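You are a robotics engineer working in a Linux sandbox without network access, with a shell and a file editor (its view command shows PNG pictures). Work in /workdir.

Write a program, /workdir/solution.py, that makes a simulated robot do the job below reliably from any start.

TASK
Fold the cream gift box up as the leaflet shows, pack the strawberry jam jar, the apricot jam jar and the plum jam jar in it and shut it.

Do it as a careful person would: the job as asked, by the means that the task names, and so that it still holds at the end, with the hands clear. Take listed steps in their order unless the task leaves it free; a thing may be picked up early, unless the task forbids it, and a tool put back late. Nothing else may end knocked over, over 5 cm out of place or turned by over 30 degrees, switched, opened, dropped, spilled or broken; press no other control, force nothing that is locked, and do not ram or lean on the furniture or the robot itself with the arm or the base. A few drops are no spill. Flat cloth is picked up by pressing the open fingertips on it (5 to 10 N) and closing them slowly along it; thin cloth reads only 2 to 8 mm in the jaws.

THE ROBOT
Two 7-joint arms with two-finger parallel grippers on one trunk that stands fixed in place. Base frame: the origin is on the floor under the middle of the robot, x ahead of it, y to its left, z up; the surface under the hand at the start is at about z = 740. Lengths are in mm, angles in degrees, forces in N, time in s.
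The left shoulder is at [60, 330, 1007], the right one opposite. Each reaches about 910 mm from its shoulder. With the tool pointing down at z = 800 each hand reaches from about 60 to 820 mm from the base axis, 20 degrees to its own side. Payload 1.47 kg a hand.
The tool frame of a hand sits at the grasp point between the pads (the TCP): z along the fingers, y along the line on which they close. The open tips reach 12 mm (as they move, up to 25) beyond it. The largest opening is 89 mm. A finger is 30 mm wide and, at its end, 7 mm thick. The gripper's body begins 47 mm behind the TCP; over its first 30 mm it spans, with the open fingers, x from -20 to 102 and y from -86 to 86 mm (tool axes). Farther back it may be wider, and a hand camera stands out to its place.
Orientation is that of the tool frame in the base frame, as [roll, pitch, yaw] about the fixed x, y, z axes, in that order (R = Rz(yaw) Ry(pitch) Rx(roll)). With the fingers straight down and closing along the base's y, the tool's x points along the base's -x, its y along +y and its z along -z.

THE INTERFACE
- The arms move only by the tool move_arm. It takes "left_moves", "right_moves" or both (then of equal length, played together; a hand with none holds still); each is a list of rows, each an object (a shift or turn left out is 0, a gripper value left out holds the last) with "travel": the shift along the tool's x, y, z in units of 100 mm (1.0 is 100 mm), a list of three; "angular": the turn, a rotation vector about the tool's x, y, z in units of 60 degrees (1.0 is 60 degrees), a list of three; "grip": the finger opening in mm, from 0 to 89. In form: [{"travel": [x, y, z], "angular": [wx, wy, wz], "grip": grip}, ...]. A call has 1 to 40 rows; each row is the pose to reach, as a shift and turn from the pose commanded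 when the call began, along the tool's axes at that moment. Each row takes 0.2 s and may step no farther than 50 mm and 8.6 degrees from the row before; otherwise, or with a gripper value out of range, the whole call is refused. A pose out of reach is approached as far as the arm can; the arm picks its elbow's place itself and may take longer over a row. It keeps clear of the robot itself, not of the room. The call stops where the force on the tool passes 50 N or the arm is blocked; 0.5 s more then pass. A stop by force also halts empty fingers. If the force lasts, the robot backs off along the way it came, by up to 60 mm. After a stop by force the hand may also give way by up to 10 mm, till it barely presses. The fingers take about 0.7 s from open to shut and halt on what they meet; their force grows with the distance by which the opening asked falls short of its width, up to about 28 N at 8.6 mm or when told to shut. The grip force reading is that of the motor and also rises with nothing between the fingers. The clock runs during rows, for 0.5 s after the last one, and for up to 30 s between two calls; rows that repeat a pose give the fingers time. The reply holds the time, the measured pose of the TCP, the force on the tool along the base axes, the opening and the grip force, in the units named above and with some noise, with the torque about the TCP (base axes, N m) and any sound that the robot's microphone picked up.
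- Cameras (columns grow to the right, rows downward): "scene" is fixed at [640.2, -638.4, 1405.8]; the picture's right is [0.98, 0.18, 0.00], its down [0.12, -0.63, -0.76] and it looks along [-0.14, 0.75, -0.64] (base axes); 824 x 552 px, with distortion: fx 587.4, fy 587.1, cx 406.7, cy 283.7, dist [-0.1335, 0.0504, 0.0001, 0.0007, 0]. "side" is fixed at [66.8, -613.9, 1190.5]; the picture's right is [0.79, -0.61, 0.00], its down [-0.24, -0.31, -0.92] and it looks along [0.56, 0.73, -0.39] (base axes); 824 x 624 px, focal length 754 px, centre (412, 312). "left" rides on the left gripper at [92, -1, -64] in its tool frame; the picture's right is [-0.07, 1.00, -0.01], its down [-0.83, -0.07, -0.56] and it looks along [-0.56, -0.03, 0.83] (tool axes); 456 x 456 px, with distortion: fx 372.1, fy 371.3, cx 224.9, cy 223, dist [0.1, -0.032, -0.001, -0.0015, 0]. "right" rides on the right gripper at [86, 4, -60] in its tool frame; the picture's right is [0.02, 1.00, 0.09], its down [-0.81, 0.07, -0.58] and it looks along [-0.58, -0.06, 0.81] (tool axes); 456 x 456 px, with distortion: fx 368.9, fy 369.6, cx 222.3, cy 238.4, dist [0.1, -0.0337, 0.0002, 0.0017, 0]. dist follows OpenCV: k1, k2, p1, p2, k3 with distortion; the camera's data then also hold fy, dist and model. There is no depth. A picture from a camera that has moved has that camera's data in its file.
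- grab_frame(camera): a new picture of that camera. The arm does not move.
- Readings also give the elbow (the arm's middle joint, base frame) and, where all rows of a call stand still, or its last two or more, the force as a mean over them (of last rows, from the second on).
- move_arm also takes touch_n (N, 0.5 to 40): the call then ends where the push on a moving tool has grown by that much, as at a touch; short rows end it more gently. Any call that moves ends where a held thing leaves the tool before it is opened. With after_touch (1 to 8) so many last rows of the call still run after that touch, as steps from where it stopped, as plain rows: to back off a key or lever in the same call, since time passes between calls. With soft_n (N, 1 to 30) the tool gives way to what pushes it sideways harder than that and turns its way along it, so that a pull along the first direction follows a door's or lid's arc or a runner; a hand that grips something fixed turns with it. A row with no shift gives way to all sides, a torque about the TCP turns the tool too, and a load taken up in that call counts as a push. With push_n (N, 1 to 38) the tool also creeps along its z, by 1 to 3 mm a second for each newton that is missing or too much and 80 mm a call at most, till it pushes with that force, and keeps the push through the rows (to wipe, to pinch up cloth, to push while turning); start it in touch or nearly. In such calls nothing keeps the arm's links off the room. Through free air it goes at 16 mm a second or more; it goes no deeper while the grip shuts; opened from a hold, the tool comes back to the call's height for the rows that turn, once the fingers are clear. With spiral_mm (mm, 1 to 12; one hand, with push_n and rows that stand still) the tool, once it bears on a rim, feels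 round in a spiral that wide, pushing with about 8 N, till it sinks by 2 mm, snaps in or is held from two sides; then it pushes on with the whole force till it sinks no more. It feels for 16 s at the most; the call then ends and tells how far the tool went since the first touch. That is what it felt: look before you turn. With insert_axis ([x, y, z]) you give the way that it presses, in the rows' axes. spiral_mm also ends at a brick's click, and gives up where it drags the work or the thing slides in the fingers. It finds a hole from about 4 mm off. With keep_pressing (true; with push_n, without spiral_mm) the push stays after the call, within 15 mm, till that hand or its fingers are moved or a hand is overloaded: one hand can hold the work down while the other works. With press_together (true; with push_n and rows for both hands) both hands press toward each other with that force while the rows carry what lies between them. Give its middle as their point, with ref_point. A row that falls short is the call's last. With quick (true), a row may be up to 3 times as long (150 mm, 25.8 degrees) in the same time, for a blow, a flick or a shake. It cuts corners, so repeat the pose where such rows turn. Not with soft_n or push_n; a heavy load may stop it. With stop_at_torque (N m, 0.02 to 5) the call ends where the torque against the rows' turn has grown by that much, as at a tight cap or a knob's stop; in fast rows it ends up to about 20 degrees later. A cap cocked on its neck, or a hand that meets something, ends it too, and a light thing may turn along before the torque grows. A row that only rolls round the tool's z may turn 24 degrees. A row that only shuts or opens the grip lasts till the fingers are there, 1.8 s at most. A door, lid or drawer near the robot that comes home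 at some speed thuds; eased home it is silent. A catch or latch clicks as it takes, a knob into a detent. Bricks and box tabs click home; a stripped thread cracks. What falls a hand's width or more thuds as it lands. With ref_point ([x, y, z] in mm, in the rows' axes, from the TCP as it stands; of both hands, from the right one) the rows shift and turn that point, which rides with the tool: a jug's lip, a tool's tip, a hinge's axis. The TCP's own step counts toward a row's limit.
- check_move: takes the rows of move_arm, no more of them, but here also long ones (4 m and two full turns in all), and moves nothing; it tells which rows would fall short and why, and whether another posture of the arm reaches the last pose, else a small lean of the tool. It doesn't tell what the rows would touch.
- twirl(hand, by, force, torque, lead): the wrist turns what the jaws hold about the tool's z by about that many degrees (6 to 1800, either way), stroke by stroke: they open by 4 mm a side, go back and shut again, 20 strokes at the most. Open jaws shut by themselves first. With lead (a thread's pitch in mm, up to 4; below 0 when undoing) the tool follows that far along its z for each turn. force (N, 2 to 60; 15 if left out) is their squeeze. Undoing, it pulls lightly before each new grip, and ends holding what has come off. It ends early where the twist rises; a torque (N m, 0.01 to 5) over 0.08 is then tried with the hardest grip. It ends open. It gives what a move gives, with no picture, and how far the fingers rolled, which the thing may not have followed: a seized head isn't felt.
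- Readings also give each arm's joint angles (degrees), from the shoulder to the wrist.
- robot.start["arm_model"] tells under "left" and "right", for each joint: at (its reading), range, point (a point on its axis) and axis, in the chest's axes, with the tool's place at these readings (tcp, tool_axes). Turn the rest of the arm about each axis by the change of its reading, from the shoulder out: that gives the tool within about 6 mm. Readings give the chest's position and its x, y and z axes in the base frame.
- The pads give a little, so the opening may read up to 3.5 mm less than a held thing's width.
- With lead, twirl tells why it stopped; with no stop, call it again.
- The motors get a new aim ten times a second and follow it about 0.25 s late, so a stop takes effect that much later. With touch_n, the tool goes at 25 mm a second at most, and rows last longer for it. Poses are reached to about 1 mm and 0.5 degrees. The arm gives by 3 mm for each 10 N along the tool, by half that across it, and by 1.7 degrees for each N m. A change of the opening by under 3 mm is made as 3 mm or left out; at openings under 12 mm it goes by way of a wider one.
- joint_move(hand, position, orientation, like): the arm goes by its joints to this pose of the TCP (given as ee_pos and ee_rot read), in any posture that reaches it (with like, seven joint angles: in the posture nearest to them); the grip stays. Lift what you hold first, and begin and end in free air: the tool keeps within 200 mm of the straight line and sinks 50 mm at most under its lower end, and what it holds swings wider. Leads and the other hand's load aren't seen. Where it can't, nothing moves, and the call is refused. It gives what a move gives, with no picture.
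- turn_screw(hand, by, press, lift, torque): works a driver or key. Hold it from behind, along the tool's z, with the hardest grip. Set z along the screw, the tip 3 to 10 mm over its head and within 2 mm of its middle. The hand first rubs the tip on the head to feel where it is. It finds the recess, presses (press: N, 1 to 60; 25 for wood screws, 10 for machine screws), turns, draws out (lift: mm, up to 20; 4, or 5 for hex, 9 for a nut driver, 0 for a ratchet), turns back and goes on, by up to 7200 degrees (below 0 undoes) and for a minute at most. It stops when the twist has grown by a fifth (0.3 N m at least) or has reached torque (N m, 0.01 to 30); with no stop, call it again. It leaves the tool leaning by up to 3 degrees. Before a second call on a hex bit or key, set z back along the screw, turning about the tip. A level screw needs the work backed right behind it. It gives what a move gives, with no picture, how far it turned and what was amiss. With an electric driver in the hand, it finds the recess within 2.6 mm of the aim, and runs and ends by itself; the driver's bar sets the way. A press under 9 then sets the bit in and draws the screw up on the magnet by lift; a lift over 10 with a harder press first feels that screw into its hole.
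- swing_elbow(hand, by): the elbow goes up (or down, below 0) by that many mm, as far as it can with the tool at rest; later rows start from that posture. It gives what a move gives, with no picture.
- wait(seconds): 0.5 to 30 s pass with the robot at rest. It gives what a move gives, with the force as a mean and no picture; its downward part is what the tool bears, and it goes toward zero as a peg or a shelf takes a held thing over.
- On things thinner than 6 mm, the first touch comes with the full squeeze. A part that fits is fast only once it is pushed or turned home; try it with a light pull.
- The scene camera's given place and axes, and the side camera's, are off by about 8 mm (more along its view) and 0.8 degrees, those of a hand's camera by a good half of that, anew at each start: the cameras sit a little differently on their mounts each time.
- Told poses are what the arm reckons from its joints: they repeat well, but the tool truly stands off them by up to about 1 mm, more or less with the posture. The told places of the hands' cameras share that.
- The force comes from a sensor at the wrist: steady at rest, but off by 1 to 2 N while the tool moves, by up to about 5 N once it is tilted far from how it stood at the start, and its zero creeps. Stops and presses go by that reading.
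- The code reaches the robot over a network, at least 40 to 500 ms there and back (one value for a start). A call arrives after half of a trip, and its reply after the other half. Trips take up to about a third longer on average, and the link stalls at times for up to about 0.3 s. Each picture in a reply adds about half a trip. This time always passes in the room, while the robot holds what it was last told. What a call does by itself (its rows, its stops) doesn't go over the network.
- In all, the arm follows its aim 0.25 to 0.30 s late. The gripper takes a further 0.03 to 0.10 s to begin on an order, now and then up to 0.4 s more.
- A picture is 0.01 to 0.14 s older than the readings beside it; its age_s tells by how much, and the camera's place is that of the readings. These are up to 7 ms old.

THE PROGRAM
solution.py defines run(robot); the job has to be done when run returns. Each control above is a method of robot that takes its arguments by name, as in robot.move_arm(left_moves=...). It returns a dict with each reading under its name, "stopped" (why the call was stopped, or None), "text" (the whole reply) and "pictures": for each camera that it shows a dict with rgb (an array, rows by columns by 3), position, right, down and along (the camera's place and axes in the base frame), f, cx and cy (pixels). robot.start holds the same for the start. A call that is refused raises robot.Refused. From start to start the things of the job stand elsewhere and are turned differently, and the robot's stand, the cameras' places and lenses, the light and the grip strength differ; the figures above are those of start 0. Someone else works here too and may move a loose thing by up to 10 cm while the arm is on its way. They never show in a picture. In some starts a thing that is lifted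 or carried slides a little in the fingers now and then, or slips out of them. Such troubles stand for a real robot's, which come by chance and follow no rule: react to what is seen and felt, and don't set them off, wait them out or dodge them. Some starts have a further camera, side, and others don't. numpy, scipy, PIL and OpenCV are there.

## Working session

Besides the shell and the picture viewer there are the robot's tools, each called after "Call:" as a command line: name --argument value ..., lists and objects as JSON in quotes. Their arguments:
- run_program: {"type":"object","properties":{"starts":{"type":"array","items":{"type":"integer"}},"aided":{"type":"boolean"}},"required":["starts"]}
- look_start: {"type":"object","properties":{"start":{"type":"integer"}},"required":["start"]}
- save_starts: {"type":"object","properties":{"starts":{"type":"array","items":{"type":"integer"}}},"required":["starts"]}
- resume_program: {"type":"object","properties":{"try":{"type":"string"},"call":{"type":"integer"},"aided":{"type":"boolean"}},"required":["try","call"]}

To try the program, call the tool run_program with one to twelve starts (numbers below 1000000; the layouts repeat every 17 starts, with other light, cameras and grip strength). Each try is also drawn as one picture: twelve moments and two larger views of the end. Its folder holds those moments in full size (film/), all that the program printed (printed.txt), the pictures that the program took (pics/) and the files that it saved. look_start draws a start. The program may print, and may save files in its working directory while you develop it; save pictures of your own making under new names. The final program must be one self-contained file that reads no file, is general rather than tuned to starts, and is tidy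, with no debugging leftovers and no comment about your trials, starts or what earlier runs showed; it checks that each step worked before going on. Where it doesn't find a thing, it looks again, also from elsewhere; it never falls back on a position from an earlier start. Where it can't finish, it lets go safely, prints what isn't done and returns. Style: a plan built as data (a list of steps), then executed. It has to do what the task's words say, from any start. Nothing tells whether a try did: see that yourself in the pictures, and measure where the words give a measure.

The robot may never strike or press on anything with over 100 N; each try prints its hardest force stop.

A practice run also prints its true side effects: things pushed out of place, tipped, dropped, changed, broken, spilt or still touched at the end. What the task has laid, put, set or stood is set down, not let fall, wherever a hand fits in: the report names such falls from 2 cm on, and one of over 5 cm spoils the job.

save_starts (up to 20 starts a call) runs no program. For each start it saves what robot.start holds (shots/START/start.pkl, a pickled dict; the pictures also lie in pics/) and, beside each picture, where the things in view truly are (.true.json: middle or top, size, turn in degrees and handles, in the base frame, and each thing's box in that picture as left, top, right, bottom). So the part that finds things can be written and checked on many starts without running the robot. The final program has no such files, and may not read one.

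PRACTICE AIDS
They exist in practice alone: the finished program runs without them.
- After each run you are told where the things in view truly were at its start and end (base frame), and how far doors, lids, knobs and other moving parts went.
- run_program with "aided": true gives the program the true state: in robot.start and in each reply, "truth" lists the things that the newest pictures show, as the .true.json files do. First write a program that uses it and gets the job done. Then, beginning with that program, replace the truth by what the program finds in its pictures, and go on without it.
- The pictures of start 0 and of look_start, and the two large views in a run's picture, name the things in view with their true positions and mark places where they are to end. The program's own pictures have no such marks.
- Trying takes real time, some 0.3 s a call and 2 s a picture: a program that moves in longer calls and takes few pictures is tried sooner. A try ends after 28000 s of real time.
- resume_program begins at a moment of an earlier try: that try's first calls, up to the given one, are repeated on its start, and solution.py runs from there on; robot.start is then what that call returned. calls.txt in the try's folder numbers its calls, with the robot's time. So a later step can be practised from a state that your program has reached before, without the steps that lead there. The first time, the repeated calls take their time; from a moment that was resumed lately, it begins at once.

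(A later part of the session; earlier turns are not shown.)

Call:
run_program --starts '[41010,42020,43034,44048,45052,46063,47067,48071,49088,50113]'

```text
start 41010: the program ran to its end; ended at 1051 s after 703 calls; force stops 0; side effects: none; picture: runs/099_start41010/film.png
truly, at the start (base frame, mm): cream gift box middle [468.0, -100.0, 737.0], turned -95.0 degrees; strawberry jam jar middle [633.0, 334.0, 754.0], turned -119.0 degrees; cream gift box inside top [472.0, -100.0, 738.0], turned -95.0 degrees; apricot jam jar middle [428.0, 387.0, 754.0], turned -32.0 degrees; plum jam jar middle [647.0, 236.0, 754.0], turned -134.0 degrees; cream gift box left outer wall middle [479.0, 22.0, 737.0], turned to -0.0 degrees (shut 90.0, open 0.0); cream gift box front wall middle [383.0, -92.0, 737.0], turned to 0.0 degrees (shut 90.0, open 0.0); cream gift box left front ear middle [394.0, 22.0, 737.0], turned to -0.0 degrees (shut 90.0, open 0.0); cream gift box left wall top middle [482.0, 55.0, 737.0], turned to 0.0 degrees (shut 90.0, open 0.0); cream gift box back wall middle [553.0, -107.0, 737.0], turned to -0.0 degrees (shut 90.0, open 0.0); cream gift box left back ear middle [562.0, 7.0, 737.0], turned to 0.0 degrees (shut 90.0, open 0.0); cream gift box left inner wall middle [485.0, 86.0, 737.0], turned to 0.0 degrees (shut 90.0, open 0.0); cream gift box right outer wall middle [457.0, -222.0, 737.0], turned to -0.0 degrees (shut 90.0, open 0.0); cream gift box right front ear middle [374.0, -206.0, 737.0], turned to -0.0 degrees (shut 90.0, open 0.0); cream gift box lid middle [637.0, -115.0, 737.0], turned to -0.0 degrees (shut 90.0, open 0.0); cream gift box left lid wing middle [647.0, -12.0, 737.0], turned to 0.0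 degrees (shut 90.0, open 0.0)
truly, at the end (base frame, mm): cream gift box middle [446.0, 14.0, 737.0], turned -87.0 degrees; cream gift box right wall top middle [450.0, -76.0, 795.0], turned to 92.7 degrees (shut 90.0, open 0.0); cream gift box right front ear middle [418.0, -78.0, 765.0], turned to 89.5 degrees (shut 90.0, open 0.0); cream gift box right lid wing middle [450.0, -68.0, 771.0], turned to 90.5 degrees (shut 90.0, open 0.0); cream gift box right outer wall middle [450.0, -80.0, 766.0], turned to 89.5 degrees (shut 90.0, open 0.0); cream gift box right inner wall middle [450.0, -72.0, 766.0], turned to 86.5 degrees (shut 90.0, open 0.0); cream gift box left wall top middle [441.0, 104.0, 795.0], turned to 92.7 degrees (shut 90.0, open 0.0); cream gift box lid middle [446.0, 14.0, 793.0], turned to 91.3 degrees (shut 90.0, open 0.0); cream gift box front wall middle [389.0, 11.0, 765.0], turned to 89.2 degrees (shut 90.0, open 0.0); cream gift box tuck flap middle [392.0, 11.0, 765.0], turned to 88.3 degrees (shut 90.0, open 0.0); cream gift box left outer wall middle [441.0, 107.0, 766.0], turned to 89.5 degrees (shut 90.0, open 0.0); cream gift box left lid wing middle [442.0, 95.0, 771.0], turned to 91.0 degrees (shut 90.0, open 0.0); cream gift box left inner wall middle [441.0, 100.0, 766.0], turned to 86.6 degrees (shut 90.0, open 0.0); cream gift box back wall middle [502.0, 17.0, 766.0], turned to 90.8 degrees (shut 90.0, open 0.0); new cartridge middle [560.0, -350.0, 774.0], turned -49.0 degrees; mixer handle middle [366.0, -447.0, 753.0], turned -8.0 degrees
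truly, parts that move: cream gift box left outer wall turns from 90 (shut) to 0 (open) degrees: -0 at the start, -0 to 90.4 on the way, 89.5 at the end; cream gift box front wall turns from 90 (shut) to 0 (open) degrees: 0 at the start, 0 to 162.3 on the way, 89.2 at the end; cream gift box left front ear turns from 90 (shut) to 0 (open) degrees: -0 at the start, -76.7 to 162.8 on the way, 89.5 at the end; cream gift box left wall top turns from 90 (shut) to 0 (open) degrees: 0 at the start, -0.3 to 93.9 on the way, 92.7 at the end; cream gift box back wall turns from 90 (shut) to 0 (open) degrees: -0 at the start, -0 to 163 on the way, 90.8 at the end; cream gift box left back ear turns from 90 (shut) to 0 (open) degrees: 0 at the start, -78.8 to 153.7 on the way, 89.5 at the end; cream gift box left inner wall turns from 90 (shut) to 0 (open) degrees: 0 at the start, 0 to 110.2 on the way, 86.6 at the end; cream gift box right outer wall turns from 90 (shut) to 0 (open) degrees: -0 at the start, -1.2 to 90.4 on the way, 89.5 at the end
The box is folded, packed and shut.

start 42020: the program ran to its end; ended at 975 s after 758 calls; force stops 0; side effects: none; picture: runs/099_start42020/film.png
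truly, at the start (base frame, mm): cream gift box middle [326.0, -33.0, 750.0], turned -102.0 degrees; strawberry jam jar middle [362.0, 363.0, 768.0], turned -145.0 degrees; cream gift box inside top [330.0, -33.0, 752.0], turned -102.0 degrees; apricot jam jar middle [420.0, 300.0, 768.0], turned 34.0 degrees; plum jam jar middle [537.0, 166.0, 768.0], turned -91.0 degrees; cream gift box left lid wing middle [515.0, 31.0, 750.0], turned to 0.0 degrees (shut 90.0, open 0.0); cream gift box lid middle [491.0, -69.0, 750.0], turned to -0.0 degrees (shut 90.0, open 0.0); cream gift box back wall middle [410.0, -51.0, 750.0], turned to -0.0 degrees (shut 90.0, open 0.0); cream gift box left back ear middle [433.0, 61.0, 750.0], turned to 0.0 degrees (shut 90.0, open 0.0); cream gift box tuck flap middle [570.0, -87.0, 750.0], turned to -0.0 degrees (shut 90.0, open 0.0); cream gift box left outer wall middle [353.0, 87.0, 750.0], turned to -0.0 degrees (shut 90.0, open 0.0); cream gift box left wall top middle [360.0, 119.0, 750.0], turned to 0.0 degrees (shut 90.0, open 0.0); cream gift box right lid wing middle [470.0, -170.0, 750.0], turned to 0.0 degrees (shut 90.0, open 0.0); cream gift box right back ear middle [383.0, -163.0, 750.0], turned to 0.0 degrees (shut 90.0, open 0.0); cream gift box left inner wall middle [366.0, 150.0, 750.0], turned to 0.0 degrees (shut 90.0, open 0.0); cream gift box right outer wall middle [300.0, -152.0, 750.0], turned to -0.0 degrees (shut 90.0, open 0.0)
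truly, at the end (base frame, mm): cream gift box middle [408.0, 28.0, 750.0], turned -88.0 degrees; cream gift box right wall top middle [410.0, -62.0, 808.0], turned to 92.7 degrees (shut 90.0, open 0.0); cream gift box right front ear middle [378.0, -63.0, 778.0], turned to 89.5 degrees (shut 90.0, open 0.0); cream gift box right lid wing middle [410.0, -54.0, 785.0], turned to 89.6 degrees (shut 90.0, open 0.0); cream gift box right outer wall middle [410.0, -66.0, 779.0], turned to 89.5 degrees (shut 90.0, open 0.0); cream gift box right inner wall middle [410.0, -58.0, 779.0], turned to 86.6 degrees (shut 90.0, open 0.0); cream gift box left wall top middle [405.0, 118.0, 808.0], turned to 92.7 degrees (shut 90.0, open 0.0); cream gift box lid middle [408.0, 28.0, 807.0], turned to 90.5 degrees (shut 90.0, open 0.0); cream gift box tuck flap middle [354.0, 26.0, 780.0], turned to 89.1 degrees (shut 90.0, open 0.0); cream gift box front wall middle [351.0, 26.0, 779.0], turned to 89.4 degrees (shut 90.0, open 0.0); cream gift box left outer wall middle [405.0, 121.0, 779.0], turned to 89.5 degrees (shut 90.0, open 0.0); cream gift box left lid wing middle [406.0, 110.0, 785.0], turned to 89.3 degrees (shut 90.0, open 0.0); cream gift box left inner wall middle [405.0, 114.0, 779.0], turned to 86.5 degrees (shut 90.0, open 0.0); cream gift box back wall middle [464.0, 29.0, 779.0], turned to 91.0 degrees (shut 90.0, open 0.0); new cartridge middle [456.0, -343.0, 787.0], turned -60.0 degrees; cartridge middle [512.0, -375.0, 787.0], turned -97.0 degrees
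truly, parts that move: cream gift box left lid wing turns from 90 (shut) to 0 (open) degrees: 0 at the start, 0 to 172 on the way, 89.3 at the end; cream gift box lid turns from 90 (shut) to 0 (open) degrees: -0 at the start, -1.4 to 90.5 on the way, 90.5 at the end; cream gift box back wall turns from 90 (shut) to 0 (open) degrees: -0 at the start, -0 to 163.3 on the way, 91 at the end; cream gift box left back ear turns from 90 (shut) to 0 (open) degrees: 0 at the start, -78.8 to 154.7 on the way, 89.5 at the end; cream gift box tuck flap turns from 90 (shut) to 0 (open) degrees: -0 at the start, -1.4 to 109.2 on the way, 89.1 at the end; cream gift box left outer wall turns from 90 (shut) to 0 (open) degrees: -0 at the start, -0.2 to 90.4 on the way, 89.5 at the end; cream gift box left wall top turns from 90 (shut) to 0 (open) degrees: 0 at the start, -0.3 to 94 on the way, 92.7 at the end; cream gift box right lid wing turns from 90 (shut) to 0 (open) degrees: 0 at the start, -1.6 to 172 on the way, 89.6 at the end
The box is folded, packed and shut.

start 43034: the program ran to its end; ended at 1039 s after 767 calls; force stops 0; side effects: none; picture: runs/099_start43034/film.png
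truly, at the start (base frame, mm): cream gift box middle [569.0, 93.0, 744.0], turned -162.0 degrees; strawberry jam jar middle [521.0, 297.0, 762.0], turned 82.0 degrees; cream gift box inside top [570.0, 89.0, 746.0], turned -162.0 degrees; apricot jam jar middle [462.0, 267.0, 762.0], turned -169.0 degrees; plum jam jar middle [683.0, 302.0, 762.0], turned -32.0 degrees; cream gift box right back ear middle [486.0, -23.0, 744.0], turned to 0.0 degrees (shut 90.0, open 0.0); cream gift box right lid wing middle [523.0, -101.0, 744.0], turned to 0.0 degrees (shut 90.0, open 0.0); cream gift box right wall top middle [421.0, 44.0, 744.0], turned to 0.0 degrees (shut 90.0, open 0.0); cream gift box right outer wall middle [452.0, 54.0, 744.0], turned to -0.0 degrees (shut 90.0, open 0.0); cream gift box right inner wall middle [391.0, 35.0, 744.0], turned to 0.0 degrees (shut 90.0, open 0.0); cream gift box back wall middle [595.0, 11.0, 744.0], turned to -0.0 degrees (shut 90.0, open 0.0); cream gift box lid middle [621.0, -68.0, 744.0], turned to -0.0 degrees (shut 90.0, open 0.0); cream gift box right front ear middle [433.0, 137.0, 744.0], turned to -0.0 degrees (shut 90.0, open 0.0); cream gift box tuck flap middle [646.0, -145.0, 744.0], turned to -0.0 degrees (shut 90.0, open 0.0); mixer handle middle [459.0, -293.0, 760.0], turned -31.0 degrees; cream gift box front wall middle [542.0, 174.0, 744.0], turned to 0.0 degrees (shut 90.0, open 0.0)
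truly, at the end (base frame, mm): cream gift box middle [435.0, 60.0, 744.0], turned -90.0 degrees; cream gift box right wall top middle [435.0, -30.0, 802.0], turned to 93.0 degrees (shut 90.0, open 0.0); cream gift box right front ear middle [403.0, -30.0, 773.0], turned to 89.5 degrees (shut 90.0, open 0.0); cream gift box right lid wing middle [436.0, -21.0, 779.0], turned to 91.3 degrees (shut 90.0, open 0.0); cream gift box right outer wall middle [435.0, -33.0, 774.0], turned to 89.5 degrees (shut 90.0, open 0.0); cream gift box right inner wall middle [435.0, -26.0, 774.0], turned to 86.3 degrees (shut 90.0, open 0.0); cream gift box left wall top middle [436.0, 150.0, 802.0], turned to 92.7 degrees (shut 90.0, open 0.0); cream gift box lid middle [436.0, 60.0, 800.0], turned to 91.3 degrees (shut 90.0, open 0.0); cream gift box front wall middle [379.0, 60.0, 773.0], turned to 89.2 degrees (shut 90.0, open 0.0); cream gift box tuck flap middle [382.0, 60.0, 773.0], turned to 88.3 degrees (shut 90.0, open 0.0); cream gift box left outer wall middle [436.0, 154.0, 774.0], turned to 89.5 degrees (shut 90.0, open 0.0); cream gift box left lid wing middle [436.0, 142.0, 779.0], turned to 89.2 degrees (shut 90.0, open 0.0); cream gift box left inner wall middle [436.0, 147.0, 774.0], turned to 86.6 degrees (shut 90.0, open 0.0); cream gift box back wall middle [491.0, 60.0, 774.0], turned to 91.0 degrees (shut 90.0, open 0.0); mixer handle middle [459.0, -293.0, 760.0], turned -31.0 degrees; new cartridge middle [576.0, -338.0, 782.0], turned -82.0 degrees
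truly, parts that move: cream gift box right back ear turns from 90 (shut) to 0 (open) degrees: 0 at the start, -78.8 to 156.7 on the way, 89.5 at the end; cream gift box right lid wing turns from 90 (shut) to 0 (open) degrees: 0 at the start, -1.9 to 170.5 on the way, 91.3 at the end; cream gift box right wall top turns from 90 (shut) to 0 (open) degrees: 0 at the start, 0 to 98.5 on the way, 93 at the end; cream gift box right outer wall turns from 90 (shut) to 0 (open) degrees: -0 at the start, -0.4 to 90.5 on the way, 89.5 at the end; cream gift box right inner wall turns from 90 (shut) to 0 (open) degrees: 0 at the start, 0 to 109.1 on the way, 86.3 at the end; cream gift box back wall turns from 90 (shut) to 0 (open) degrees: -0 at the start, -0.2 to 163.1 on the way, 91 at the end; cream gift box lid turns from 90 (shut) to 0 (open) degrees: -0 at the start, -1.6 to 91.3 on the way, 91.3 at the end; cream gift box right front ear turns from 90 (shut) to 0 (open) degrees: -0 at the start, -76.1 to 156.4 on the way, 89.5 at the end
The box is folded, packed and shut.

start 44048: the program ran to its end; ended at 1092 s after 789 calls; force stops 0; side effects: none; picture: runs/099_start44048/film.png
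truly, at the start (base frame, mm): cream gift box middle [474.0, -67.0, 737.0], turned -167.0 degrees; strawberry jam jar middle [620.0, 97.0, 754.0], turned -87.0 degrees; cream gift box inside top [475.0, -71.0, 738.0], turned -167.0 degrees; apricot jam jar middle [505.0, 171.0, 754.0], turned 65.0 degrees; plum jam jar middle [455.0, 208.0, 754.0], turned -17.0 degrees; cream gift box right back ear middle [381.0, -175.0, 737.0], turned to -0.0 degrees (shut 90.0, open 0.0); cream gift box back wall middle [493.0, -151.0, 737.0], turned to 0.0 degrees (shut 90.0, open 0.0); cream gift box right lid wing middle [411.0, -257.0, 737.0], turned to 0.0 degrees (shut 90.0, open 0.0); cream gift box right outer wall middle [354.0, -95.0, 737.0], turned to -0.0 degrees (shut 90.0, open 0.0); cream gift box lid middle [512.0, -233.0, 737.0], turned to -0.0 degrees (shut 90.0, open 0.0); cream gift box right wall top middle [323.0, -102.0, 737.0], turned to -0.0 degrees (shut 90.0, open 0.0); cream gift box right inner wall middle [292.0, -109.0, 737.0], turned to -0.0 degrees (shut 90.0, open 0.0); cream gift box left back ear middle [605.0, -124.0, 737.0], turned to -0.0 degrees (shut 90.0, open 0.0); cream gift box right front ear middle [343.0, -11.0, 737.0], turned to 0.0 degrees (shut 90.0, open 0.0); cream gift box front wall middle [455.0, 16.0, 737.0], turned to 0.0 degrees (shut 90.0, open 0.0); cream gift box tuck flap middle [530.0, -311.0, 737.0], turned to 0.0 degrees (shut 90.0, open 0.0)
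truly, at the end (base frame, mm): cream gift box middle [443.0, 18.0, 737.0], turned -89.0 degrees; cream gift box right wall top middle [444.0, -73.0, 795.0], turned to 92.8 degrees (shut 90.0, open 0.0); cream gift box right front ear middle [412.0, -73.0, 765.0], turned to 89.5 degrees (shut 90.0, open 0.0); cream gift box right lid wing middle [444.0, -65.0, 772.0], turned to 88.9 degrees (shut 90.0, open 0.0); cream gift box right outer wall middle [444.0, -76.0, 766.0], turned to 89.5 degrees (shut 90.0, open 0.0); cream gift box right inner wall middle [444.0, -69.0, 766.0], turned to 86.5 degrees (shut 90.0, open 0.0); cream gift box lid middle [443.0, 18.0, 793.0], turned to 90.7 degrees (shut 90.0, open 0.0); cream gift box left wall top middle [442.0, 108.0, 795.0], turned to 92.7 degrees (shut 90.0, open 0.0); cream gift box tuck flap middle [389.0, 17.0, 766.0], turned to 88.9 degrees (shut 90.0, open 0.0); cream gift box front wall middle [386.0, 17.0, 765.0], turned to 89.2 degrees (shut 90.0, open 0.0); cream gift box left outer wall middle [442.0, 111.0, 766.0], turned to 89.5 degrees (shut 90.0, open 0.0); cream gift box left lid wing middle [442.0, 100.0, 772.0], turned to 88.9 degrees (shut 90.0, open 0.0); cream gift box left inner wall middle [442.0, 104.0, 766.0], turned to 86.6 degrees (shut 90.0, open 0.0); cream gift box back wall middle [499.0, 18.0, 766.0], turned to 90.9 degrees (shut 90.0, open 0.0); new cartridge middle [513.0, -393.0, 774.0], turned -44.0 degrees; cartridge middle [574.0, -356.0, 774.0], turned -99.0 degrees
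truly, parts that move: cream gift box right back ear turns from 90 (shut) to 0 (open) degrees: -0 at the start, -78.8 to 156.4 on the way, 89.5 at the end; cream gift box back wall turns from 90 (shut) to 0 (open) degrees: 0 at the start, 0 to 163.1 on the way, 90.9 at the end; cream gift box right lid wing turns from 90 (shut) to 0 (open) degrees: 0 at the start, -2.8 to 170.3 on the way, 88.9 at the end; cream gift box right outer wall turns from 90 (shut) to 0 (open) degrees: -0 at the start, -0 to 90.4 on the way, 89.5 at the end; cream gift box lid turns from 90 (shut) to 0 (open) degrees: -0 at the start, -1.6 to 90.7 on the way, 90.7 at the end; cream gift box right wall top turns from 90 (shut) to 0 (open) degrees: -0 at the start, -0 to 99 on the way, 92.8 at the end; cream gift box right inner wall turns from 90 (shut) to 0 (open) degrees: -0 at the start, -0 to 109.3 on the way, 86.5 at the end; cream gift box left back ear turns from 90 (shut) to 0 (open) degrees: -0 at the start, -78.8 to 153.9 on the way, 89.5 at the end
The box is folded, packed and shut.

start 45052: the program ran to its end; ended at 1037 s after 633 calls; force stops 0; side effects: none; picture: runs/099_start45052/film.png
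truly, at the start (base frame, mm): cream gift box middle [570.0, -127.0, 740.0], turned -76.0 degrees; strawberry jam jar middle [673.0, 277.0, 759.0], turned 6.0 degrees; cream gift box inside top [574.0, -126.0, 741.0], turned -76.0 degrees; apricot jam jar middle [625.0, 189.0, 759.0], turned -159.0 degrees; plum jam jar middle [490.0, 185.0, 759.0], turned 67.0 degrees; cream gift box right outer wall middle [599.0, -246.0, 740.0], turned to -0.0 degrees (shut 90.0, open 0.0); cream gift box right back ear middle [679.0, -218.0, 740.0], turned to 0.0 degrees (shut 90.0, open 0.0); cream gift box right wall top middle [606.0, -277.0, 740.0], turned to 0.0 degrees (shut 90.0, open 0.0); cream gift box right inner wall middle [614.0, -308.0, 740.0], turned to 0.0 degrees (shut 90.0, open 0.0); cream gift box right front ear middle [515.0, -258.0, 740.0], turned to -0.0 degrees (shut 90.0, open 0.0); cream gift box back wall middle [653.0, -106.0, 740.0], turned to -0.0 degrees (shut 90.0, open 0.0); cream gift box right lid wing middle [760.0, -187.0, 740.0], turned to 0.0 degrees (shut 90.0, open 0.0); cream gift box front wall middle [487.0, -147.0, 740.0], turned to 0.0 degrees (shut 90.0, open 0.0); cream gift box lid middle [734.0, -87.0, 740.0], turned to -0.0 degrees (shut 90.0, open 0.0); thrust ring middle [551.0, -423.0, 743.0], turned -82.0 degrees; cream gift box left back ear middle [624.0, 5.0, 740.0], turned to 0.0 degrees (shut 90.0, open 0.0)
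truly, at the end (base frame, mm): cream gift box middle [495.0, -53.0, 740.0], turned -96.0 degrees; cream gift box right wall top middle [485.0, -142.0, 798.0], turned to 92.7 degrees (shut 90.0, open 0.0); cream gift box right front ear middle [453.0, -139.0, 768.0], turned to 89.5 degrees (shut 90.0, open 0.0); cream gift box right lid wing middle [486.0, -134.0, 775.0], turned to 90.4 degrees (shut 90.0, open 0.0); cream gift box right outer wall middle [484.0, -146.0, 769.0], turned to 89.5 degrees (shut 90.0, open 0.0); cream gift box right inner wall middle [485.0, -138.0, 769.0], turned to 86.6 degrees (shut 90.0, open 0.0); cream gift box lid middle [495.0, -53.0, 796.0], turned to 90.9 degrees (shut 90.0, open 0.0); cream gift box left wall top middle [505.0, 37.0, 798.0], turned to 92.7 degrees (shut 90.0, open 0.0); cream gift box front wall middle [438.0, -46.0, 769.0], turned to 89.2 degrees (shut 90.0, open 0.0); cream gift box tuck flap middle [441.0, -47.0, 768.0], turned to 88.6 degrees (shut 90.0, open 0.0); cream gift box left outer wall middle [505.0, 40.0, 769.0], turned to 89.5 degrees (shut 90.0, open 0.0); cream gift box left lid wing middle [504.0, 29.0, 775.0], turned to 90.4 degrees (shut 90.0, open 0.0); cream gift box left inner wall middle [504.0, 33.0, 769.0], turned to 86.6 degrees (shut 90.0, open 0.0); cream gift box back wall middle [550.0, -59.0, 769.0], turned to 91.1 degrees (shut 90.0, open 0.0); mixer handle middle [453.0, -468.0, 757.0], turned 8.0 degrees; thrust ring middle [551.0, -423.0, 743.0], turned -82.0 degrees
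truly, parts that move: cream gift box right outer wall turns from 90 (shut) to 0 (open) degrees: -0 at the start, -0 to 90.4 on the way, 89.5 at the end; cream gift box right back ear turns from 90 (shut) to 0 (open) degrees: 0 at the start, -78.8 to 155.8 on the way, 89.5 at the end; cream gift box right wall top turns from 90 (shut) to 0 (open) degrees: 0 at the start, 0 to 99.2 on the way, 92.7 at the end; cream gift box right inner wall turns from 90 (shut) to 0 (open) degrees: 0 at the start, 0 to 108.6 on the way, 86.6 at the end; cream gift box right front ear turns from 90 (shut) to 0 (open) degrees: -0 at the start, -77 to 158.8 on the way, 89.5 at the end; cream gift box back wall turns from 90 (shut) to 0 (open) degrees: -0 at the start, -0 to 163.1 on the way, 91.1 at the end; cream gift box right lid wing turns from 90 (shut) to 0 (open) degrees: 0 at the start, -1.5 to 171.3 on the way, 90.4 at the end; cream gift box front wall turns from 90 (shut) to 0 (open) degrees: 0 at the start, 0 to 162.3 on the way, 89.2 at the end
The box is folded, packed and shut.

start 46063: the program ran to its end; ended at 1228 s after 702 calls; force stops 0; side effects: none; picture: runs/099_start46063/film.png
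truly, at the start (base frame, mm): cream gift box middle [574.0, -215.0, 740.0], turned -130.0 degrees; strawberry jam jar middle [760.0, -7.0, 757.0], turned 33.0 degrees; cream gift box inside top [577.0, -217.0, 741.0], turned -130.0 degrees; apricot jam jar middle [723.0, 61.0, 757.0], turned -89.0 degrees; plum jam jar middle [851.0, 70.0, 757.0], turned -149.0 degrees; cream gift box right front ear middle [436.0, -249.0, 740.0], turned to -0.0 degrees (shut 90.0, open 0.0); cream gift box right wall top middle [475.0, -334.0, 740.0], turned to 0.0 degrees (shut 90.0, open 0.0); cream gift box left front ear middle [582.0, -72.0, 740.0], turned to 0.0 degrees (shut 90.0, open 0.0); cream gift box right inner wall middle [455.0, -358.0, 740.0], turned to 0.0 degrees (shut 90.0, open 0.0); cream gift box right outer wall middle [496.0, -309.0, 740.0], turned to 0.1 degrees (shut 90.0, open 0.0); mixer handle middle [320.0, -456.0, 754.0], turned -40.0 degrees; cream gift box front wall middle [508.0, -160.0, 740.0], turned to 0.0 degrees (shut 90.0, open 0.0); cream gift box right back ear middle [565.0, -357.0, 740.0], turned to -0.0 degrees (shut 90.0, open 0.0); thrust ring middle [400.0, -460.0, 743.0], turned -145.0 degrees; cartridge middle [497.0, -499.0, 777.0], turned -140.0 degrees; cream gift box left inner wall middle [693.0, -71.0, 740.0], turned to 0.0 degrees (shut 90.0, open 0.0)
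truly, at the end (base frame, mm): cream gift box middle [619.0, -151.0, 740.0], turned -80.0 degrees; cream gift box right wall top middle [636.0, -239.0, 798.0], turned to 92.8 degrees (shut 90.0, open 0.0); cream gift box right front ear middle [604.0, -245.0, 768.0], turned to 89.5 degrees (shut 90.0, open 0.0); cream gift box right lid wing middle [635.0, -231.0, 774.0], turned to 90.7 degrees (shut 90.0, open 0.0); cream gift box right outer wall middle [636.0, -243.0, 769.0], turned to 89.5 degrees (shut 90.0, open 0.0); cream gift box right inner wall middle [635.0, -236.0, 769.0], turned to 86.5 degrees (shut 90.0, open 0.0); cream gift box lid middle [620.0, -150.0, 796.0], turned to 91.2 degrees (shut 90.0, open 0.0); cream gift box left wall top middle [603.0, -62.0, 798.0], turned to 91.5 degrees (shut 90.0, open 0.0); cream gift box front wall middle [563.0, -161.0, 768.0], turned to 89.2 degrees (shut 90.0, open 0.0); cream gift box tuck flap middle [566.0, -160.0, 768.0], turned to 88.4 degrees (shut 90.0, open 0.0); cream gift box left outer wall middle [602.0, -59.0, 769.0], turned to 89.5 degrees (shut 90.0, open 0.0); cream gift box left lid wing middle [605.0, -70.0, 774.0], turned to 91.3 degrees (shut 90.0, open 0.0); cream gift box left inner wall middle [603.0, -66.0, 769.0], turned to 87.8 degrees (shut 90.0, open 0.0); cream gift box back wall middle [674.0, -140.0, 769.0], turned to 90.9 degrees (shut 90.0, open 0.0); cartridge middle [497.0, -499.0, 777.0], turned -140.0 degrees; thrust ring middle [400.0, -460.0, 743.0], turned -145.0 degrees
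truly, parts that move: cream gift box right front ear turns from 90 (shut) to 0 (open) degrees: -0 at the start, -75.1 to 159.7 on the way, 89.5 at the end; cream gift box right wall top turns from 90 (shut) to 0 (open) degrees: 0 at the start, 0 to 99.3 on the way, 92.8 at the end; cream gift box left front ear turns from 90 (shut) to 0 (open) degrees: 0 at the start, -75.1 to 163.6 on the way, 89.5 at the end; cream gift box right inner wall turns from 90 (shut) to 0 (open) degrees: 0 at the start, 0 to 109.1 on the way, 86.5 at the end; cream gift box right outer wall turns from 90 (shut) to 0 (open) degrees: 0.1 at the start, -0 to 90.4 on the way, 89.5 at the end; cream gift box front wall turns from 90 (shut) to 0 (open) degrees: 0 at the start, 0 to 161.7 on the way, 89.2 at the end; cream gift box right back ear turns from 90 (shut) to 0 (open) degrees: -0 at the start, -78.8 to 155.5 on the way, 89.5 at the end; cream gift box left inner wall turns from 90 (shut) to 0 (open) degrees: 0 at the start, 0 to 110.1 on the way, 87.8 at the end
The box is folded, packed and shut.

start 47067: the program ran to its end; ended at 1211 s after 742 calls; force stops 0; side effects: none; picture: runs/099_start47067/film.png
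truly, at the start (base frame, mm): cream gift box middle [464.0, -59.0, 748.0], turned -70.0 degrees; strawberry jam jar middle [569.0, 200.0, 767.0], turned 38.0 degrees; cream gift box inside top [468.0, -58.0, 749.0], turned -70.0 degrees; apricot jam jar middle [447.0, 229.0, 767.0], turned 104.0 degrees; plum jam jar middle [472.0, 292.0, 767.0], turned -53.0 degrees; cream gift box front wall middle [384.0, -88.0, 748.0], turned to 0.0 degrees (shut 90.0, open 0.0); cream gift box right front ear middle [424.0, -196.0, 748.0], turned to -0.0 degrees (shut 90.0, open 0.0); cream gift box left front ear middle [346.0, 20.0, 748.0], turned to -0.0 degrees (shut 90.0, open 0.0); cream gift box right outer wall middle [505.0, -174.0, 748.0], turned to -0.0 degrees (shut 90.0, open 0.0); cream gift box left inner wall middle [401.0, 116.0, 748.0], turned to 0.0 degrees (shut 90.0, open 0.0); cream gift box right wall top middle [516.0, -205.0, 748.0], turned to 0.0 degrees (shut 90.0, open 0.0); cream gift box left outer wall middle [422.0, 56.0, 748.0], turned to -0.0 degrees (shut 90.0, open 0.0); cream gift box left wall top middle [411.0, 86.0, 748.0], turned to 0.0 degrees (shut 90.0, open 0.0); cream gift box right inner wall middle [527.0, -235.0, 748.0], turned to 0.0 degrees (shut 90.0, open 0.0); cream gift box back wall middle [545.0, -30.0, 748.0], turned to -0.0 degrees (shut 90.0, open 0.0); cream gift box left back ear middle [504.0, 77.0, 748.0], turned to 0.0 degrees (shut 90.0, open 0.0)
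truly, at the end (base frame, mm): cream gift box middle [454.0, -38.0, 748.0], turned -88.0 degrees; cream gift box right wall top middle [456.0, -128.0, 806.0], turned to 92.8 degrees (shut 90.0, open 0.0); cream gift box right front ear middle [424.0, -129.0, 776.0], turned to 89.5 degrees (shut 90.0, open 0.0); cream gift box right lid wing middle [456.0, -120.0, 783.0], turned to 90.8 degrees (shut 90.0, open 0.0); cream gift box right outer wall middle [456.0, -132.0, 777.0], turned to 89.5 degrees (shut 90.0, open 0.0); cream gift box right inner wall middle [456.0, -125.0, 777.0], turned to 86.5 degrees (shut 90.0, open 0.0); cream gift box lid middle [454.0, -38.0, 805.0], turned to 90.4 degrees (shut 90.0, open 0.0); cream gift box left wall top middle [451.0, 52.0, 806.0], turned to 92.8 degrees (shut 90.0, open 0.0); cream gift box tuck flap middle [400.0, -40.0, 778.0], turned to 89.2 degrees (shut 90.0, open 0.0); cream gift box front wall middle [397.0, -40.0, 777.0], turned to 89.2 degrees (shut 90.0, open 0.0); cream gift box left outer wall middle [451.0, 55.0, 777.0], turned to 89.5 degrees (shut 90.0, open 0.0); cream gift box left lid wing middle [451.0, 44.0, 783.0], turned to 89.2 degrees (shut 90.0, open 0.0); cream gift box left inner wall middle [451.0, 48.0, 777.0], turned to 86.5 degrees (shut 90.0, open 0.0); cream gift box back wall middle [510.0, -37.0, 777.0], turned to 91.0 degrees (shut 90.0, open 0.0); mixer handle middle [403.0, -406.0, 762.0], turned -15.0 degrees; thrust ring middle [487.0, -427.0, 751.0], turned -121.0 degrees
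truly, parts that move: cream gift box front wall turns from 90 (shut) to 0 (open) degrees: 0 at the start, 0 to 161.9 on the way, 89.2 at the end; cream gift box right front ear turns from 90 (shut) to 0 (open) degrees: -0 at the start, -75.6 to 156.9 on the way, 89.5 at the end; cream gift box left front ear turns from 90 (shut) to 0 (open) degrees: -0 at the start, -75.6 to 162.3 on the way, 89.5 at the end; cream gift box right outer wall turns from 90 (shut) to 0 (open) degrees: -0 at the start, -0 to 90.4 on the way, 89.5 at the end; cream gift box left inner wall turns from 90 (shut) to 0 (open) degrees: 0 at the start, 0 to 110 on the way, 86.5 at the end; cream gift box right wall top turns from 90 (shut) to 0 (open) degrees: 0 at the start, 0 to 99.2 on the way, 92.8 at the end; cream gift box left outer wall turns from 90 (shut) to 0 (open) degrees: -0 at the start, -0.1 to 90.5 on the way, 89.5 at the end; cream gift box left wall top turns from 90 (shut) to 0 (open) degrees: 0 at the start, -0.3 to 94 on the way, 92.8 at the end
Could not set aside the jars that are in the way: the jar slipped out of the fingers.
The box is folded, packed and shut.

start 48071: the program ran to its end; ended at 1059 s after 760 calls; force stops 0; side effects: none; picture: runs/099_start48071/film.png
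truly, at the start (base frame, mm): cream gift box middle [526.0, 30.0, 741.0], turned -177.0 degrees; strawberry jam jar middle [663.0, 321.0, 758.0], turned 140.0 degrees; cream gift box inside top [526.0, 26.0, 742.0], turned -177.0 degrees; apricot jam jar middle [402.0, 418.0, 758.0], turned -166.0 degrees; plum jam jar middle [537.0, 278.0, 758.0], turned 30.0 degrees; cream gift box right outer wall middle [404.0, 23.0, 741.0], turned to -0.0 degrees (shut 90.0, open 0.0); cream gift box right back ear middle [416.0, -60.0, 741.0], turned to 0.0 degrees (shut 90.0, open 0.0); cream gift box back wall middle [531.0, -56.0, 741.0], turned to -0.0 degrees (shut 90.0, open 0.0); cream gift box right wall top middle [371.0, 21.0, 741.0], turned to -0.0 degrees (shut 90.0, open 0.0); cream gift box right inner wall middle [340.0, 20.0, 741.0], turned to -0.0 degrees (shut 90.0, open 0.0); cream gift box right front ear middle [407.0, 108.0, 741.0], turned to -0.0 degrees (shut 90.0, open 0.0); cream gift box front wall middle [521.0, 115.0, 741.0], turned to 0.0 degrees (shut 90.0, open 0.0); cream gift box right lid wing middle [432.0, -146.0, 741.0], turned to 0.0 degrees (shut 90.0, open 0.0); cream gift box lid middle [535.0, -139.0, 741.0], turned to -0.0 degrees (shut 90.0, open 0.0); cream gift box left back ear middle [645.0, -48.0, 741.0], turned to 0.0 degrees (shut 90.0, open 0.0); cream gift box left outer wall middle [648.0, 37.0, 741.0], turned to -0.0 degrees (shut 90.0, open 0.0)
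truly, at the end (base frame, mm): cream gift box middle [437.0, 53.0, 741.0], turned -87.0 degrees; cream gift box right wall top middle [441.0, -37.0, 798.0], turned to 92.8 degrees (shut 90.0, open 0.0); cream gift box right front ear middle [409.0, -39.0, 769.0], turned to 89.5 degrees (shut 90.0, open 0.0); cream gift box right lid wing middle [441.0, -30.0, 775.0], turned to 88.9 degrees (shut 90.0, open 0.0); cream gift box right outer wall middle [441.0, -41.0, 770.0], turned to 89.5 degrees (shut 90.0, open 0.0); cream gift box right inner wall middle [441.0, -34.0, 770.0], turned to 86.5 degrees (shut 90.0, open 0.0); cream gift box left wall top middle [432.0, 143.0, 798.0], turned to 92.7 degrees (shut 90.0, open 0.0); cream gift box lid middle [437.0, 53.0, 797.0], turned to 90.9 degrees (shut 90.0, open 0.0); cream gift box front wall middle [380.0, 50.0, 769.0], turned to 89.3 degrees (shut 90.0, open 0.0); cream gift box tuck flap middle [383.0, 50.0, 769.0], turned to 88.6 degrees (shut 90.0, open 0.0); cream gift box left outer wall middle [432.0, 146.0, 770.0], turned to 89.5 degrees (shut 90.0, open 0.0); cream gift box left lid wing middle [433.0, 135.0, 775.0], turned to 89.4 degrees (shut 90.0, open 0.0); cream gift box left inner wall middle [432.0, 139.0, 770.0], turned to 86.6 degrees (shut 90.0, open 0.0); cream gift box back wall middle [492.0, 56.0, 770.0], turned to 91.1 degrees (shut 90.0, open 0.0); mixer handle middle [387.0, -376.0, 757.0], turned -30.0 degrees; new cartridge middle [558.0, -302.0, 778.0], turned -134.0 degrees
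truly, parts that move: cream gift box right outer wall turns from 90 (shut) to 0 (open) degrees: -0 at the start, -0 to 90.4 on the way, 89.5 at the end; cream gift box right back ear turns from 90 (shut) to 0 (open) degrees: 0 at the start, -78.8 to 155.8 on the way, 89.5 at the end; cream gift box back wall turns from 90 (shut) to 0 (open) degrees: -0 at the start, -0 to 163.2 on the way, 91.1 at the end; cream gift box right wall top turns from 90 (shut) to 0 (open) degrees: -0 at the start, -0 to 98.6 on the way, 92.8 at the end; cream gift box right inner wall turns from 90 (shut) to 0 (open) degrees: -0 at the start, -0 to 109.7 on the way, 86.5 at the end; cream gift box right front ear turns from 90 (shut) to 0 (open) degrees: -0 at the start, -75.5 to 158.8 on the way, 89.5 at the end; cream gift box front wall turns from 90 (shut) to 0 (open) degrees: 0 at the start, 0 to 161.9 on the way, 89.3 at the end; cream gift box right lid wing turns from 90 (shut) to 0 (open) degrees: 0 at the start, -1.4 to 169.3 on the way, 88.9 at the end
The box is folded, packed and shut.

start 49088: the program ran to its end; ended at 1304 s after 774 calls; force stops 0; side effects: none; picture: runs/099_start49088/film.png
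truly, at the start (base frame, mm): cream gift box middle [494.0, -34.0, 744.0], turned 180.0 degrees; strawberry jam jar middle [441.0, 321.0, 761.0], turned -42.0 degrees; cream gift box inside top [494.0, -38.0, 745.0], turned 180.0 degrees; apricot jam jar middle [552.0, 341.0, 761.0], turned -18.0 degrees; plum jam jar middle [361.0, 333.0, 761.0], turned -52.0 degrees; cream gift box front wall middle [494.0, 51.0, 744.0], turned to 0.0 degrees (shut 90.0, open 0.0); cream gift box right outer wall middle [371.0, -33.0, 744.0], turned to -0.0 degrees (shut 90.0, open 0.0); cream gift box right front ear middle [379.0, 51.0, 744.0], turned to 0.0 degrees (shut 90.0, open 0.0); cream gift box back wall middle [493.0, -120.0, 744.0], turned to 0.0 degrees (shut 90.0, open 0.0); cream gift box right wall top middle [339.0, -33.0, 744.0], turned to -0.0 degrees (shut 90.0, open 0.0); cream gift box right back ear middle [378.0, -118.0, 744.0], turned to -0.0 degrees (shut 90.0, open 0.0); cream gift box left front ear middle [609.0, 49.0, 744.0], turned to 0.0 degrees (shut 90.0, open 0.0); cream gift box left outer wall middle [616.0, -35.0, 744.0], turned to -0.0 degrees (shut 90.0, open 0.0); cream gift box right inner wall middle [307.0, -33.0, 744.0], turned to -0.0 degrees (shut 90.0, open 0.0); cream gift box left back ear middle [608.0, -119.0, 744.0], turned to -0.0 degrees (shut 90.0, open 0.0); cream gift box left wall top middle [648.0, -36.0, 744.0], turned to 0.0 degrees (shut 90.0, open 0.0)
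truly, at the end (base frame, mm): cream gift box middle [450.0, 23.0, 744.0], turned -91.0 degrees; cream gift box right wall top middle [448.0, -68.0, 802.0], turned to 92.7 degrees (shut 90.0, open 0.0); cream gift box right front ear middle [416.0, -67.0, 772.0], turned to 89.5 degrees (shut 90.0, open 0.0); cream gift box right lid wing middle [449.0, -59.0, 778.0], turned to 90.6 degrees (shut 90.0, open 0.0); cream gift box right outer wall middle [448.0, -71.0, 773.0], turned to 89.5 degrees (shut 90.0, open 0.0); cream gift box right inner wall middle [448.0, -64.0, 773.0], turned to 86.6 degrees (shut 90.0, open 0.0); cream gift box left wall top middle [452.0, 113.0, 802.0], turned to 92.8 degrees (shut 90.0, open 0.0); cream gift box lid middle [451.0, 23.0, 800.0], turned to 91.4 degrees (shut 90.0, open 0.0); cream gift box front wall middle [393.0, 24.0, 773.0], turned to 89.2 degrees (shut 90.0, open 0.0); cream gift box tuck flap middle [396.0, 24.0, 772.0], turned to 88.1 degrees (shut 90.0, open 0.0); cream gift box left outer wall middle [452.0, 116.0, 773.0], turned to 89.5 degrees (shut 90.0, open 0.0); cream gift box left lid wing middle [452.0, 104.0, 778.0], turned to 91.3 degrees (shut 90.0, open 0.0); cream gift box left inner wall middle [452.0, 109.0, 773.0], turned to 86.5 degrees (shut 90.0, open 0.0); cream gift box back wall middle [506.0, 22.0, 773.0], turned to 90.8 degrees (shut 90.0, open 0.0); thrust ring middle [404.0, -324.0, 747.0], turned -108.0 degrees; mixer handle middle [322.0, -387.0, 759.0], turned -15.0 degrees
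truly, parts that move: cream gift box front wall turns from 90 (shut) to 0 (open) degrees: 0 at the start, 0 to 162.3 on the way, 89.2 at the end; cream gift box right outer wall turns from 90 (shut) to 0 (open) degrees: -0 at the start, -0 to 90.4 on the way, 89.5 at the end; cream gift box right front ear turns from 90 (shut) to 0 (open) degrees: 0 at the start, -77 to 157.4 on the way, 89.5 at the end; cream gift box back wall turns from 90 (shut) to 0 (open) degrees: 0 at the start, 0 to 163.1 on the way, 90.8 at the end; cream gift box right wall top turns from 90 (shut) to 0 (open) degrees: -0 at the start, -0 to 99 on the way, 92.7 at the end; cream gift box right back ear turns from 90 (shut) to 0 (open) degrees: -0 at the start, -78.8 to 155.4 on the way, 89.5 at the end; cream gift box left front ear turns from 90 (shut) to 0 (open) degrees: 0 at the start, -77 to 162.6 on the way, 89.5 at the end; cream gift box left outer wall turns from 90 (shut) to 0 (open) degrees: -0 at the start, -0 to 90.4 on the way, 89.5 at the end
The box is folded, packed and shut.

start 50113: the program ran to its end; ended at 1142 s after 699 calls; force stops 0; side effects: none; picture: runs/099_start50113/film.png
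truly, at the start (base frame, mm): cream gift box middle [606.0, -123.0, 739.0], turned -99.0 degrees; strawberry jam jar middle [602.0, 316.0, 755.0], turned -27.0 degrees; cream gift box inside top [609.0, -124.0, 740.0], turned -99.0 degrees; apricot jam jar middle [742.0, 116.0, 755.0], turned 26.0 degrees; plum jam jar middle [545.0, 191.0, 755.0], turned 169.0 degrees; cream gift box left front ear middle [541.0, 4.0, 739.0], turned to 0.0 degrees (shut 90.0, open 0.0); cream gift box left inner wall middle [636.0, 61.0, 739.0], turned to 0.0 degrees (shut 90.0, open 0.0); cream gift box left wall top middle [631.0, 30.0, 739.0], turned to 0.0 degrees (shut 90.0, open 0.0); cream gift box left outer wall middle [625.0, -2.0, 739.0], turned to -0.0 degrees (shut 90.0, open 0.0); cream gift box front wall middle [521.0, -109.0, 739.0], turned to 0.0 degrees (shut 90.0, open 0.0); cream gift box right front ear middle [504.0, -223.0, 739.0], turned to -0.0 degrees (shut 90.0, open 0.0); cream gift box left back ear middle [707.0, -23.0, 739.0], turned to 0.0 degrees (shut 90.0, open 0.0); cream gift box right outer wall middle [586.0, -244.0, 739.0], turned to 0.2 degrees (shut 90.0, open 0.0); cream gift box right wall top middle [580.0, -276.0, 739.0], turned to 0.0 degrees (shut 90.0, open 0.0); cream gift box right inner wall middle [575.0, -307.0, 739.0], turned to 0.0 degrees (shut 90.0, open 0.0); mixer handle middle [483.0, -421.0, 754.0], turned -6.0 degrees
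truly, at the end (base frame, mm): cream gift box middle [501.0, 12.0, 739.0], turned -93.0 degrees; cream gift box right wall top middle [495.0, -78.0, 796.0], turned to 92.8 degrees (shut 90.0, open 0.0); cream gift box right front ear middle [464.0, -76.0, 767.0], turned to 89.5 degrees (shut 90.0, open 0.0); cream gift box right lid wing middle [496.0, -70.0, 773.0], turned to 90.9 degrees (shut 90.0, open 0.0); cream gift box right outer wall middle [495.0, -81.0, 768.0], turned to 89.5 degrees (shut 90.0, open 0.0); cream gift box right inner wall middle [496.0, -74.0, 768.0], turned to 86.5 degrees (shut 90.0, open 0.0); cream gift box lid middle [501.0, 12.0, 795.0], turned to 91.1 degrees (shut 90.0, open 0.0); cream gift box left wall top middle [506.0, 102.0, 796.0], turned to 92.8 degrees (shut 90.0, open 0.0); cream gift box front wall middle [444.0, 15.0, 767.0], turned to 89.2 degrees (shut 90.0, open 0.0); cream gift box tuck flap middle [447.0, 15.0, 767.0], turned to 88.4 degrees (shut 90.0, open 0.0); cream gift box left outer wall middle [506.0, 105.0, 768.0], turned to 89.5 degrees (shut 90.0, open 0.0); cream gift box left lid wing middle [506.0, 94.0, 773.0], turned to 90.2 degrees (shut 90.0, open 0.0); cream gift box left inner wall middle [506.0, 98.0, 768.0], turned to 86.5 degrees (shut 90.0, open 0.0); cream gift box back wall middle [557.0, 9.0, 768.0], turned to 90.9 degrees (shut 90.0, open 0.0); mixer handle middle [483.0, -421.0, 754.0], turned -6.0 degrees; new cartridge middle [678.0, -375.0, 776.0], turned -62.0 degrees
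truly, parts that move: cream gift box left front ear turns from 90 (shut) to 0 (open) degrees: 0 at the start, -76 to 162.1 on the way, 89.5 at the end; cream gift box left inner wall turns from 90 (shut) to 0 (open) degrees: 0 at the start, 0 to 109.8 on the way, 86.5 at the end; cream gift box left wall top turns from 90 (shut) to 0 (open) degrees: 0 at the start, -0.3 to 94 on the way, 92.8 at the end; cream gift box left outer wall turns from 90 (shut) to 0 (open) degrees: -0 at the start, -0 to 90.4 on the way, 89.5 at the end; cream gift box front wall turns from 90 (shut) to 0 (open) degrees: 0 at the start, 0 to 162 on the way, 89.2 at the end; cream gift box right front ear turns from 90 (shut) to 0 (open) degrees: -0 at the start, -76 to 159.7 on the way, 89.5 at the end; cream gift box left back ear turns from 90 (shut) to 0 (open) degrees: 0 at the start, -78.8 to 155.8 on the way, 89.5 at the end; cream gift box right outer wall turns from 90 (shut) to 0 (open) degrees: 0.2 at the start, -0 to 90.4 on the way, 89.5 at the end
Could not pack the first jar: the jar slipped out of the fingers.
The box is folded, packed and shut.
```

```bash
cd /workdir && cmp solution.py dev/final_099.py && echo same && python3 -m py_compile solution.py && wc -l solution.py && ls -d runs/099_* && ls runs/099_start47067 && ls runs/099_start47067/film && grep -nE "open\(|imwrite|pickle|truth|np\.load|np\.save" solution.py | head
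```

```text
same
2004 solution.py
runs/099_start41010
runs/099_start42020
runs/099_start43034
runs/099_start44048
runs/099_start45052
runs/099_start46063
runs/099_start47067
runs/099_start48071
runs/099_start49088
runs/099_start50113
calls.txt
film
film.png
pics
printed.txt
solution.py
00_0s.png
01_73s.png
02_193s.png
03_314s.png
04_477s.png
05_607s.png
06_794s.png
07_940s.png
08_1023s.png
09_1069s.png
10_1154s.png
11_1211s.png
```

```bash
cd /workdir && cat dev/mont.py; for s in 47067 50113; do echo == $s; cat runs/099_start$s/printed.txt | tail -40; ls runs/099_start$s/pics | tail -30 | tr '\n' ' '; done
```

```text
import sys, cv2, numpy as np
# mont.py out cols scale files...
out, cols, sc = sys.argv[1], int(sys.argv[2]), float(sys.argv[3])
ims=[]
for f in sys.argv[4:]:
    crop=None
    if ':' in f: f,c=f.split(':'); crop=list(map(int,c.split(',')))
    im=cv2.imread(f)
    if crop: im=im[crop[1]:crop[3],crop[0]:crop[2]]
    im=cv2.resize(im,None,fx=sc,fy=sc,interpolation=cv2.INTER_CUBIC if sc>1 else cv2.INTER_AREA)
    cv2.putText(im,f.split('/')[-1][:-4],(3,14),0,.5,(0,255,255),1); ims.append(im)
h=max(i.shape[0] for i in ims); w=max(i.shape[1] for i in ims)
rows=-(-len(ims)//cols); M=np.zeros((rows*h,cols*w,3),np.uint8)
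for k,i in enumerate(ims): M[k//cols*h:k//cols*h+i.shape[0],k%cols*w:k%cols*w+i.shape[1]]=i
cv2.imwrite('/workdir/dev/v/'+out+'.png',M)
== 47067
Could not set aside the jars that are in the way: the jar slipped out of the fingers.
The box is folded, packed and shut.
735_right.json 735_right.png 736_left.json 736_left.png 737_side.json 737_side.png 747_scene.json 747_scene.png 748_right.json 748_right.png 749_left.json 749_left.png 750_side.json 750_side.png 768_scene.json 768_scene.png 769_right.json 769_right.png 770_left.json 770_left.png 771_side.json 771_side.png 777_scene.json 777_scene.png 778_right.json 778_right.png 779_left.json 779_left.png 780_side.json 780_side.png == 50113
Could not pack the first jar: the jar slipped out of the fingers.
The box is folded, packed and shut.
694_right.json 694_right.png 695_left.json 695_left.png 696_side.json 696_side.png 706_scene.json 706_scene.png 707_right.json 707_right.png 708_left.json 708_left.png 709_side.json 709_side.png 726_scene.json 726_scene.png 727_right.json 727_right.png 728_left.json 728_left.png 729_side.json 729_side.png 734_scene.json 734_scene.png 735_right.json 735_right.png 736_left.json 736_left.png 737_side.json 737_side.png 
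```

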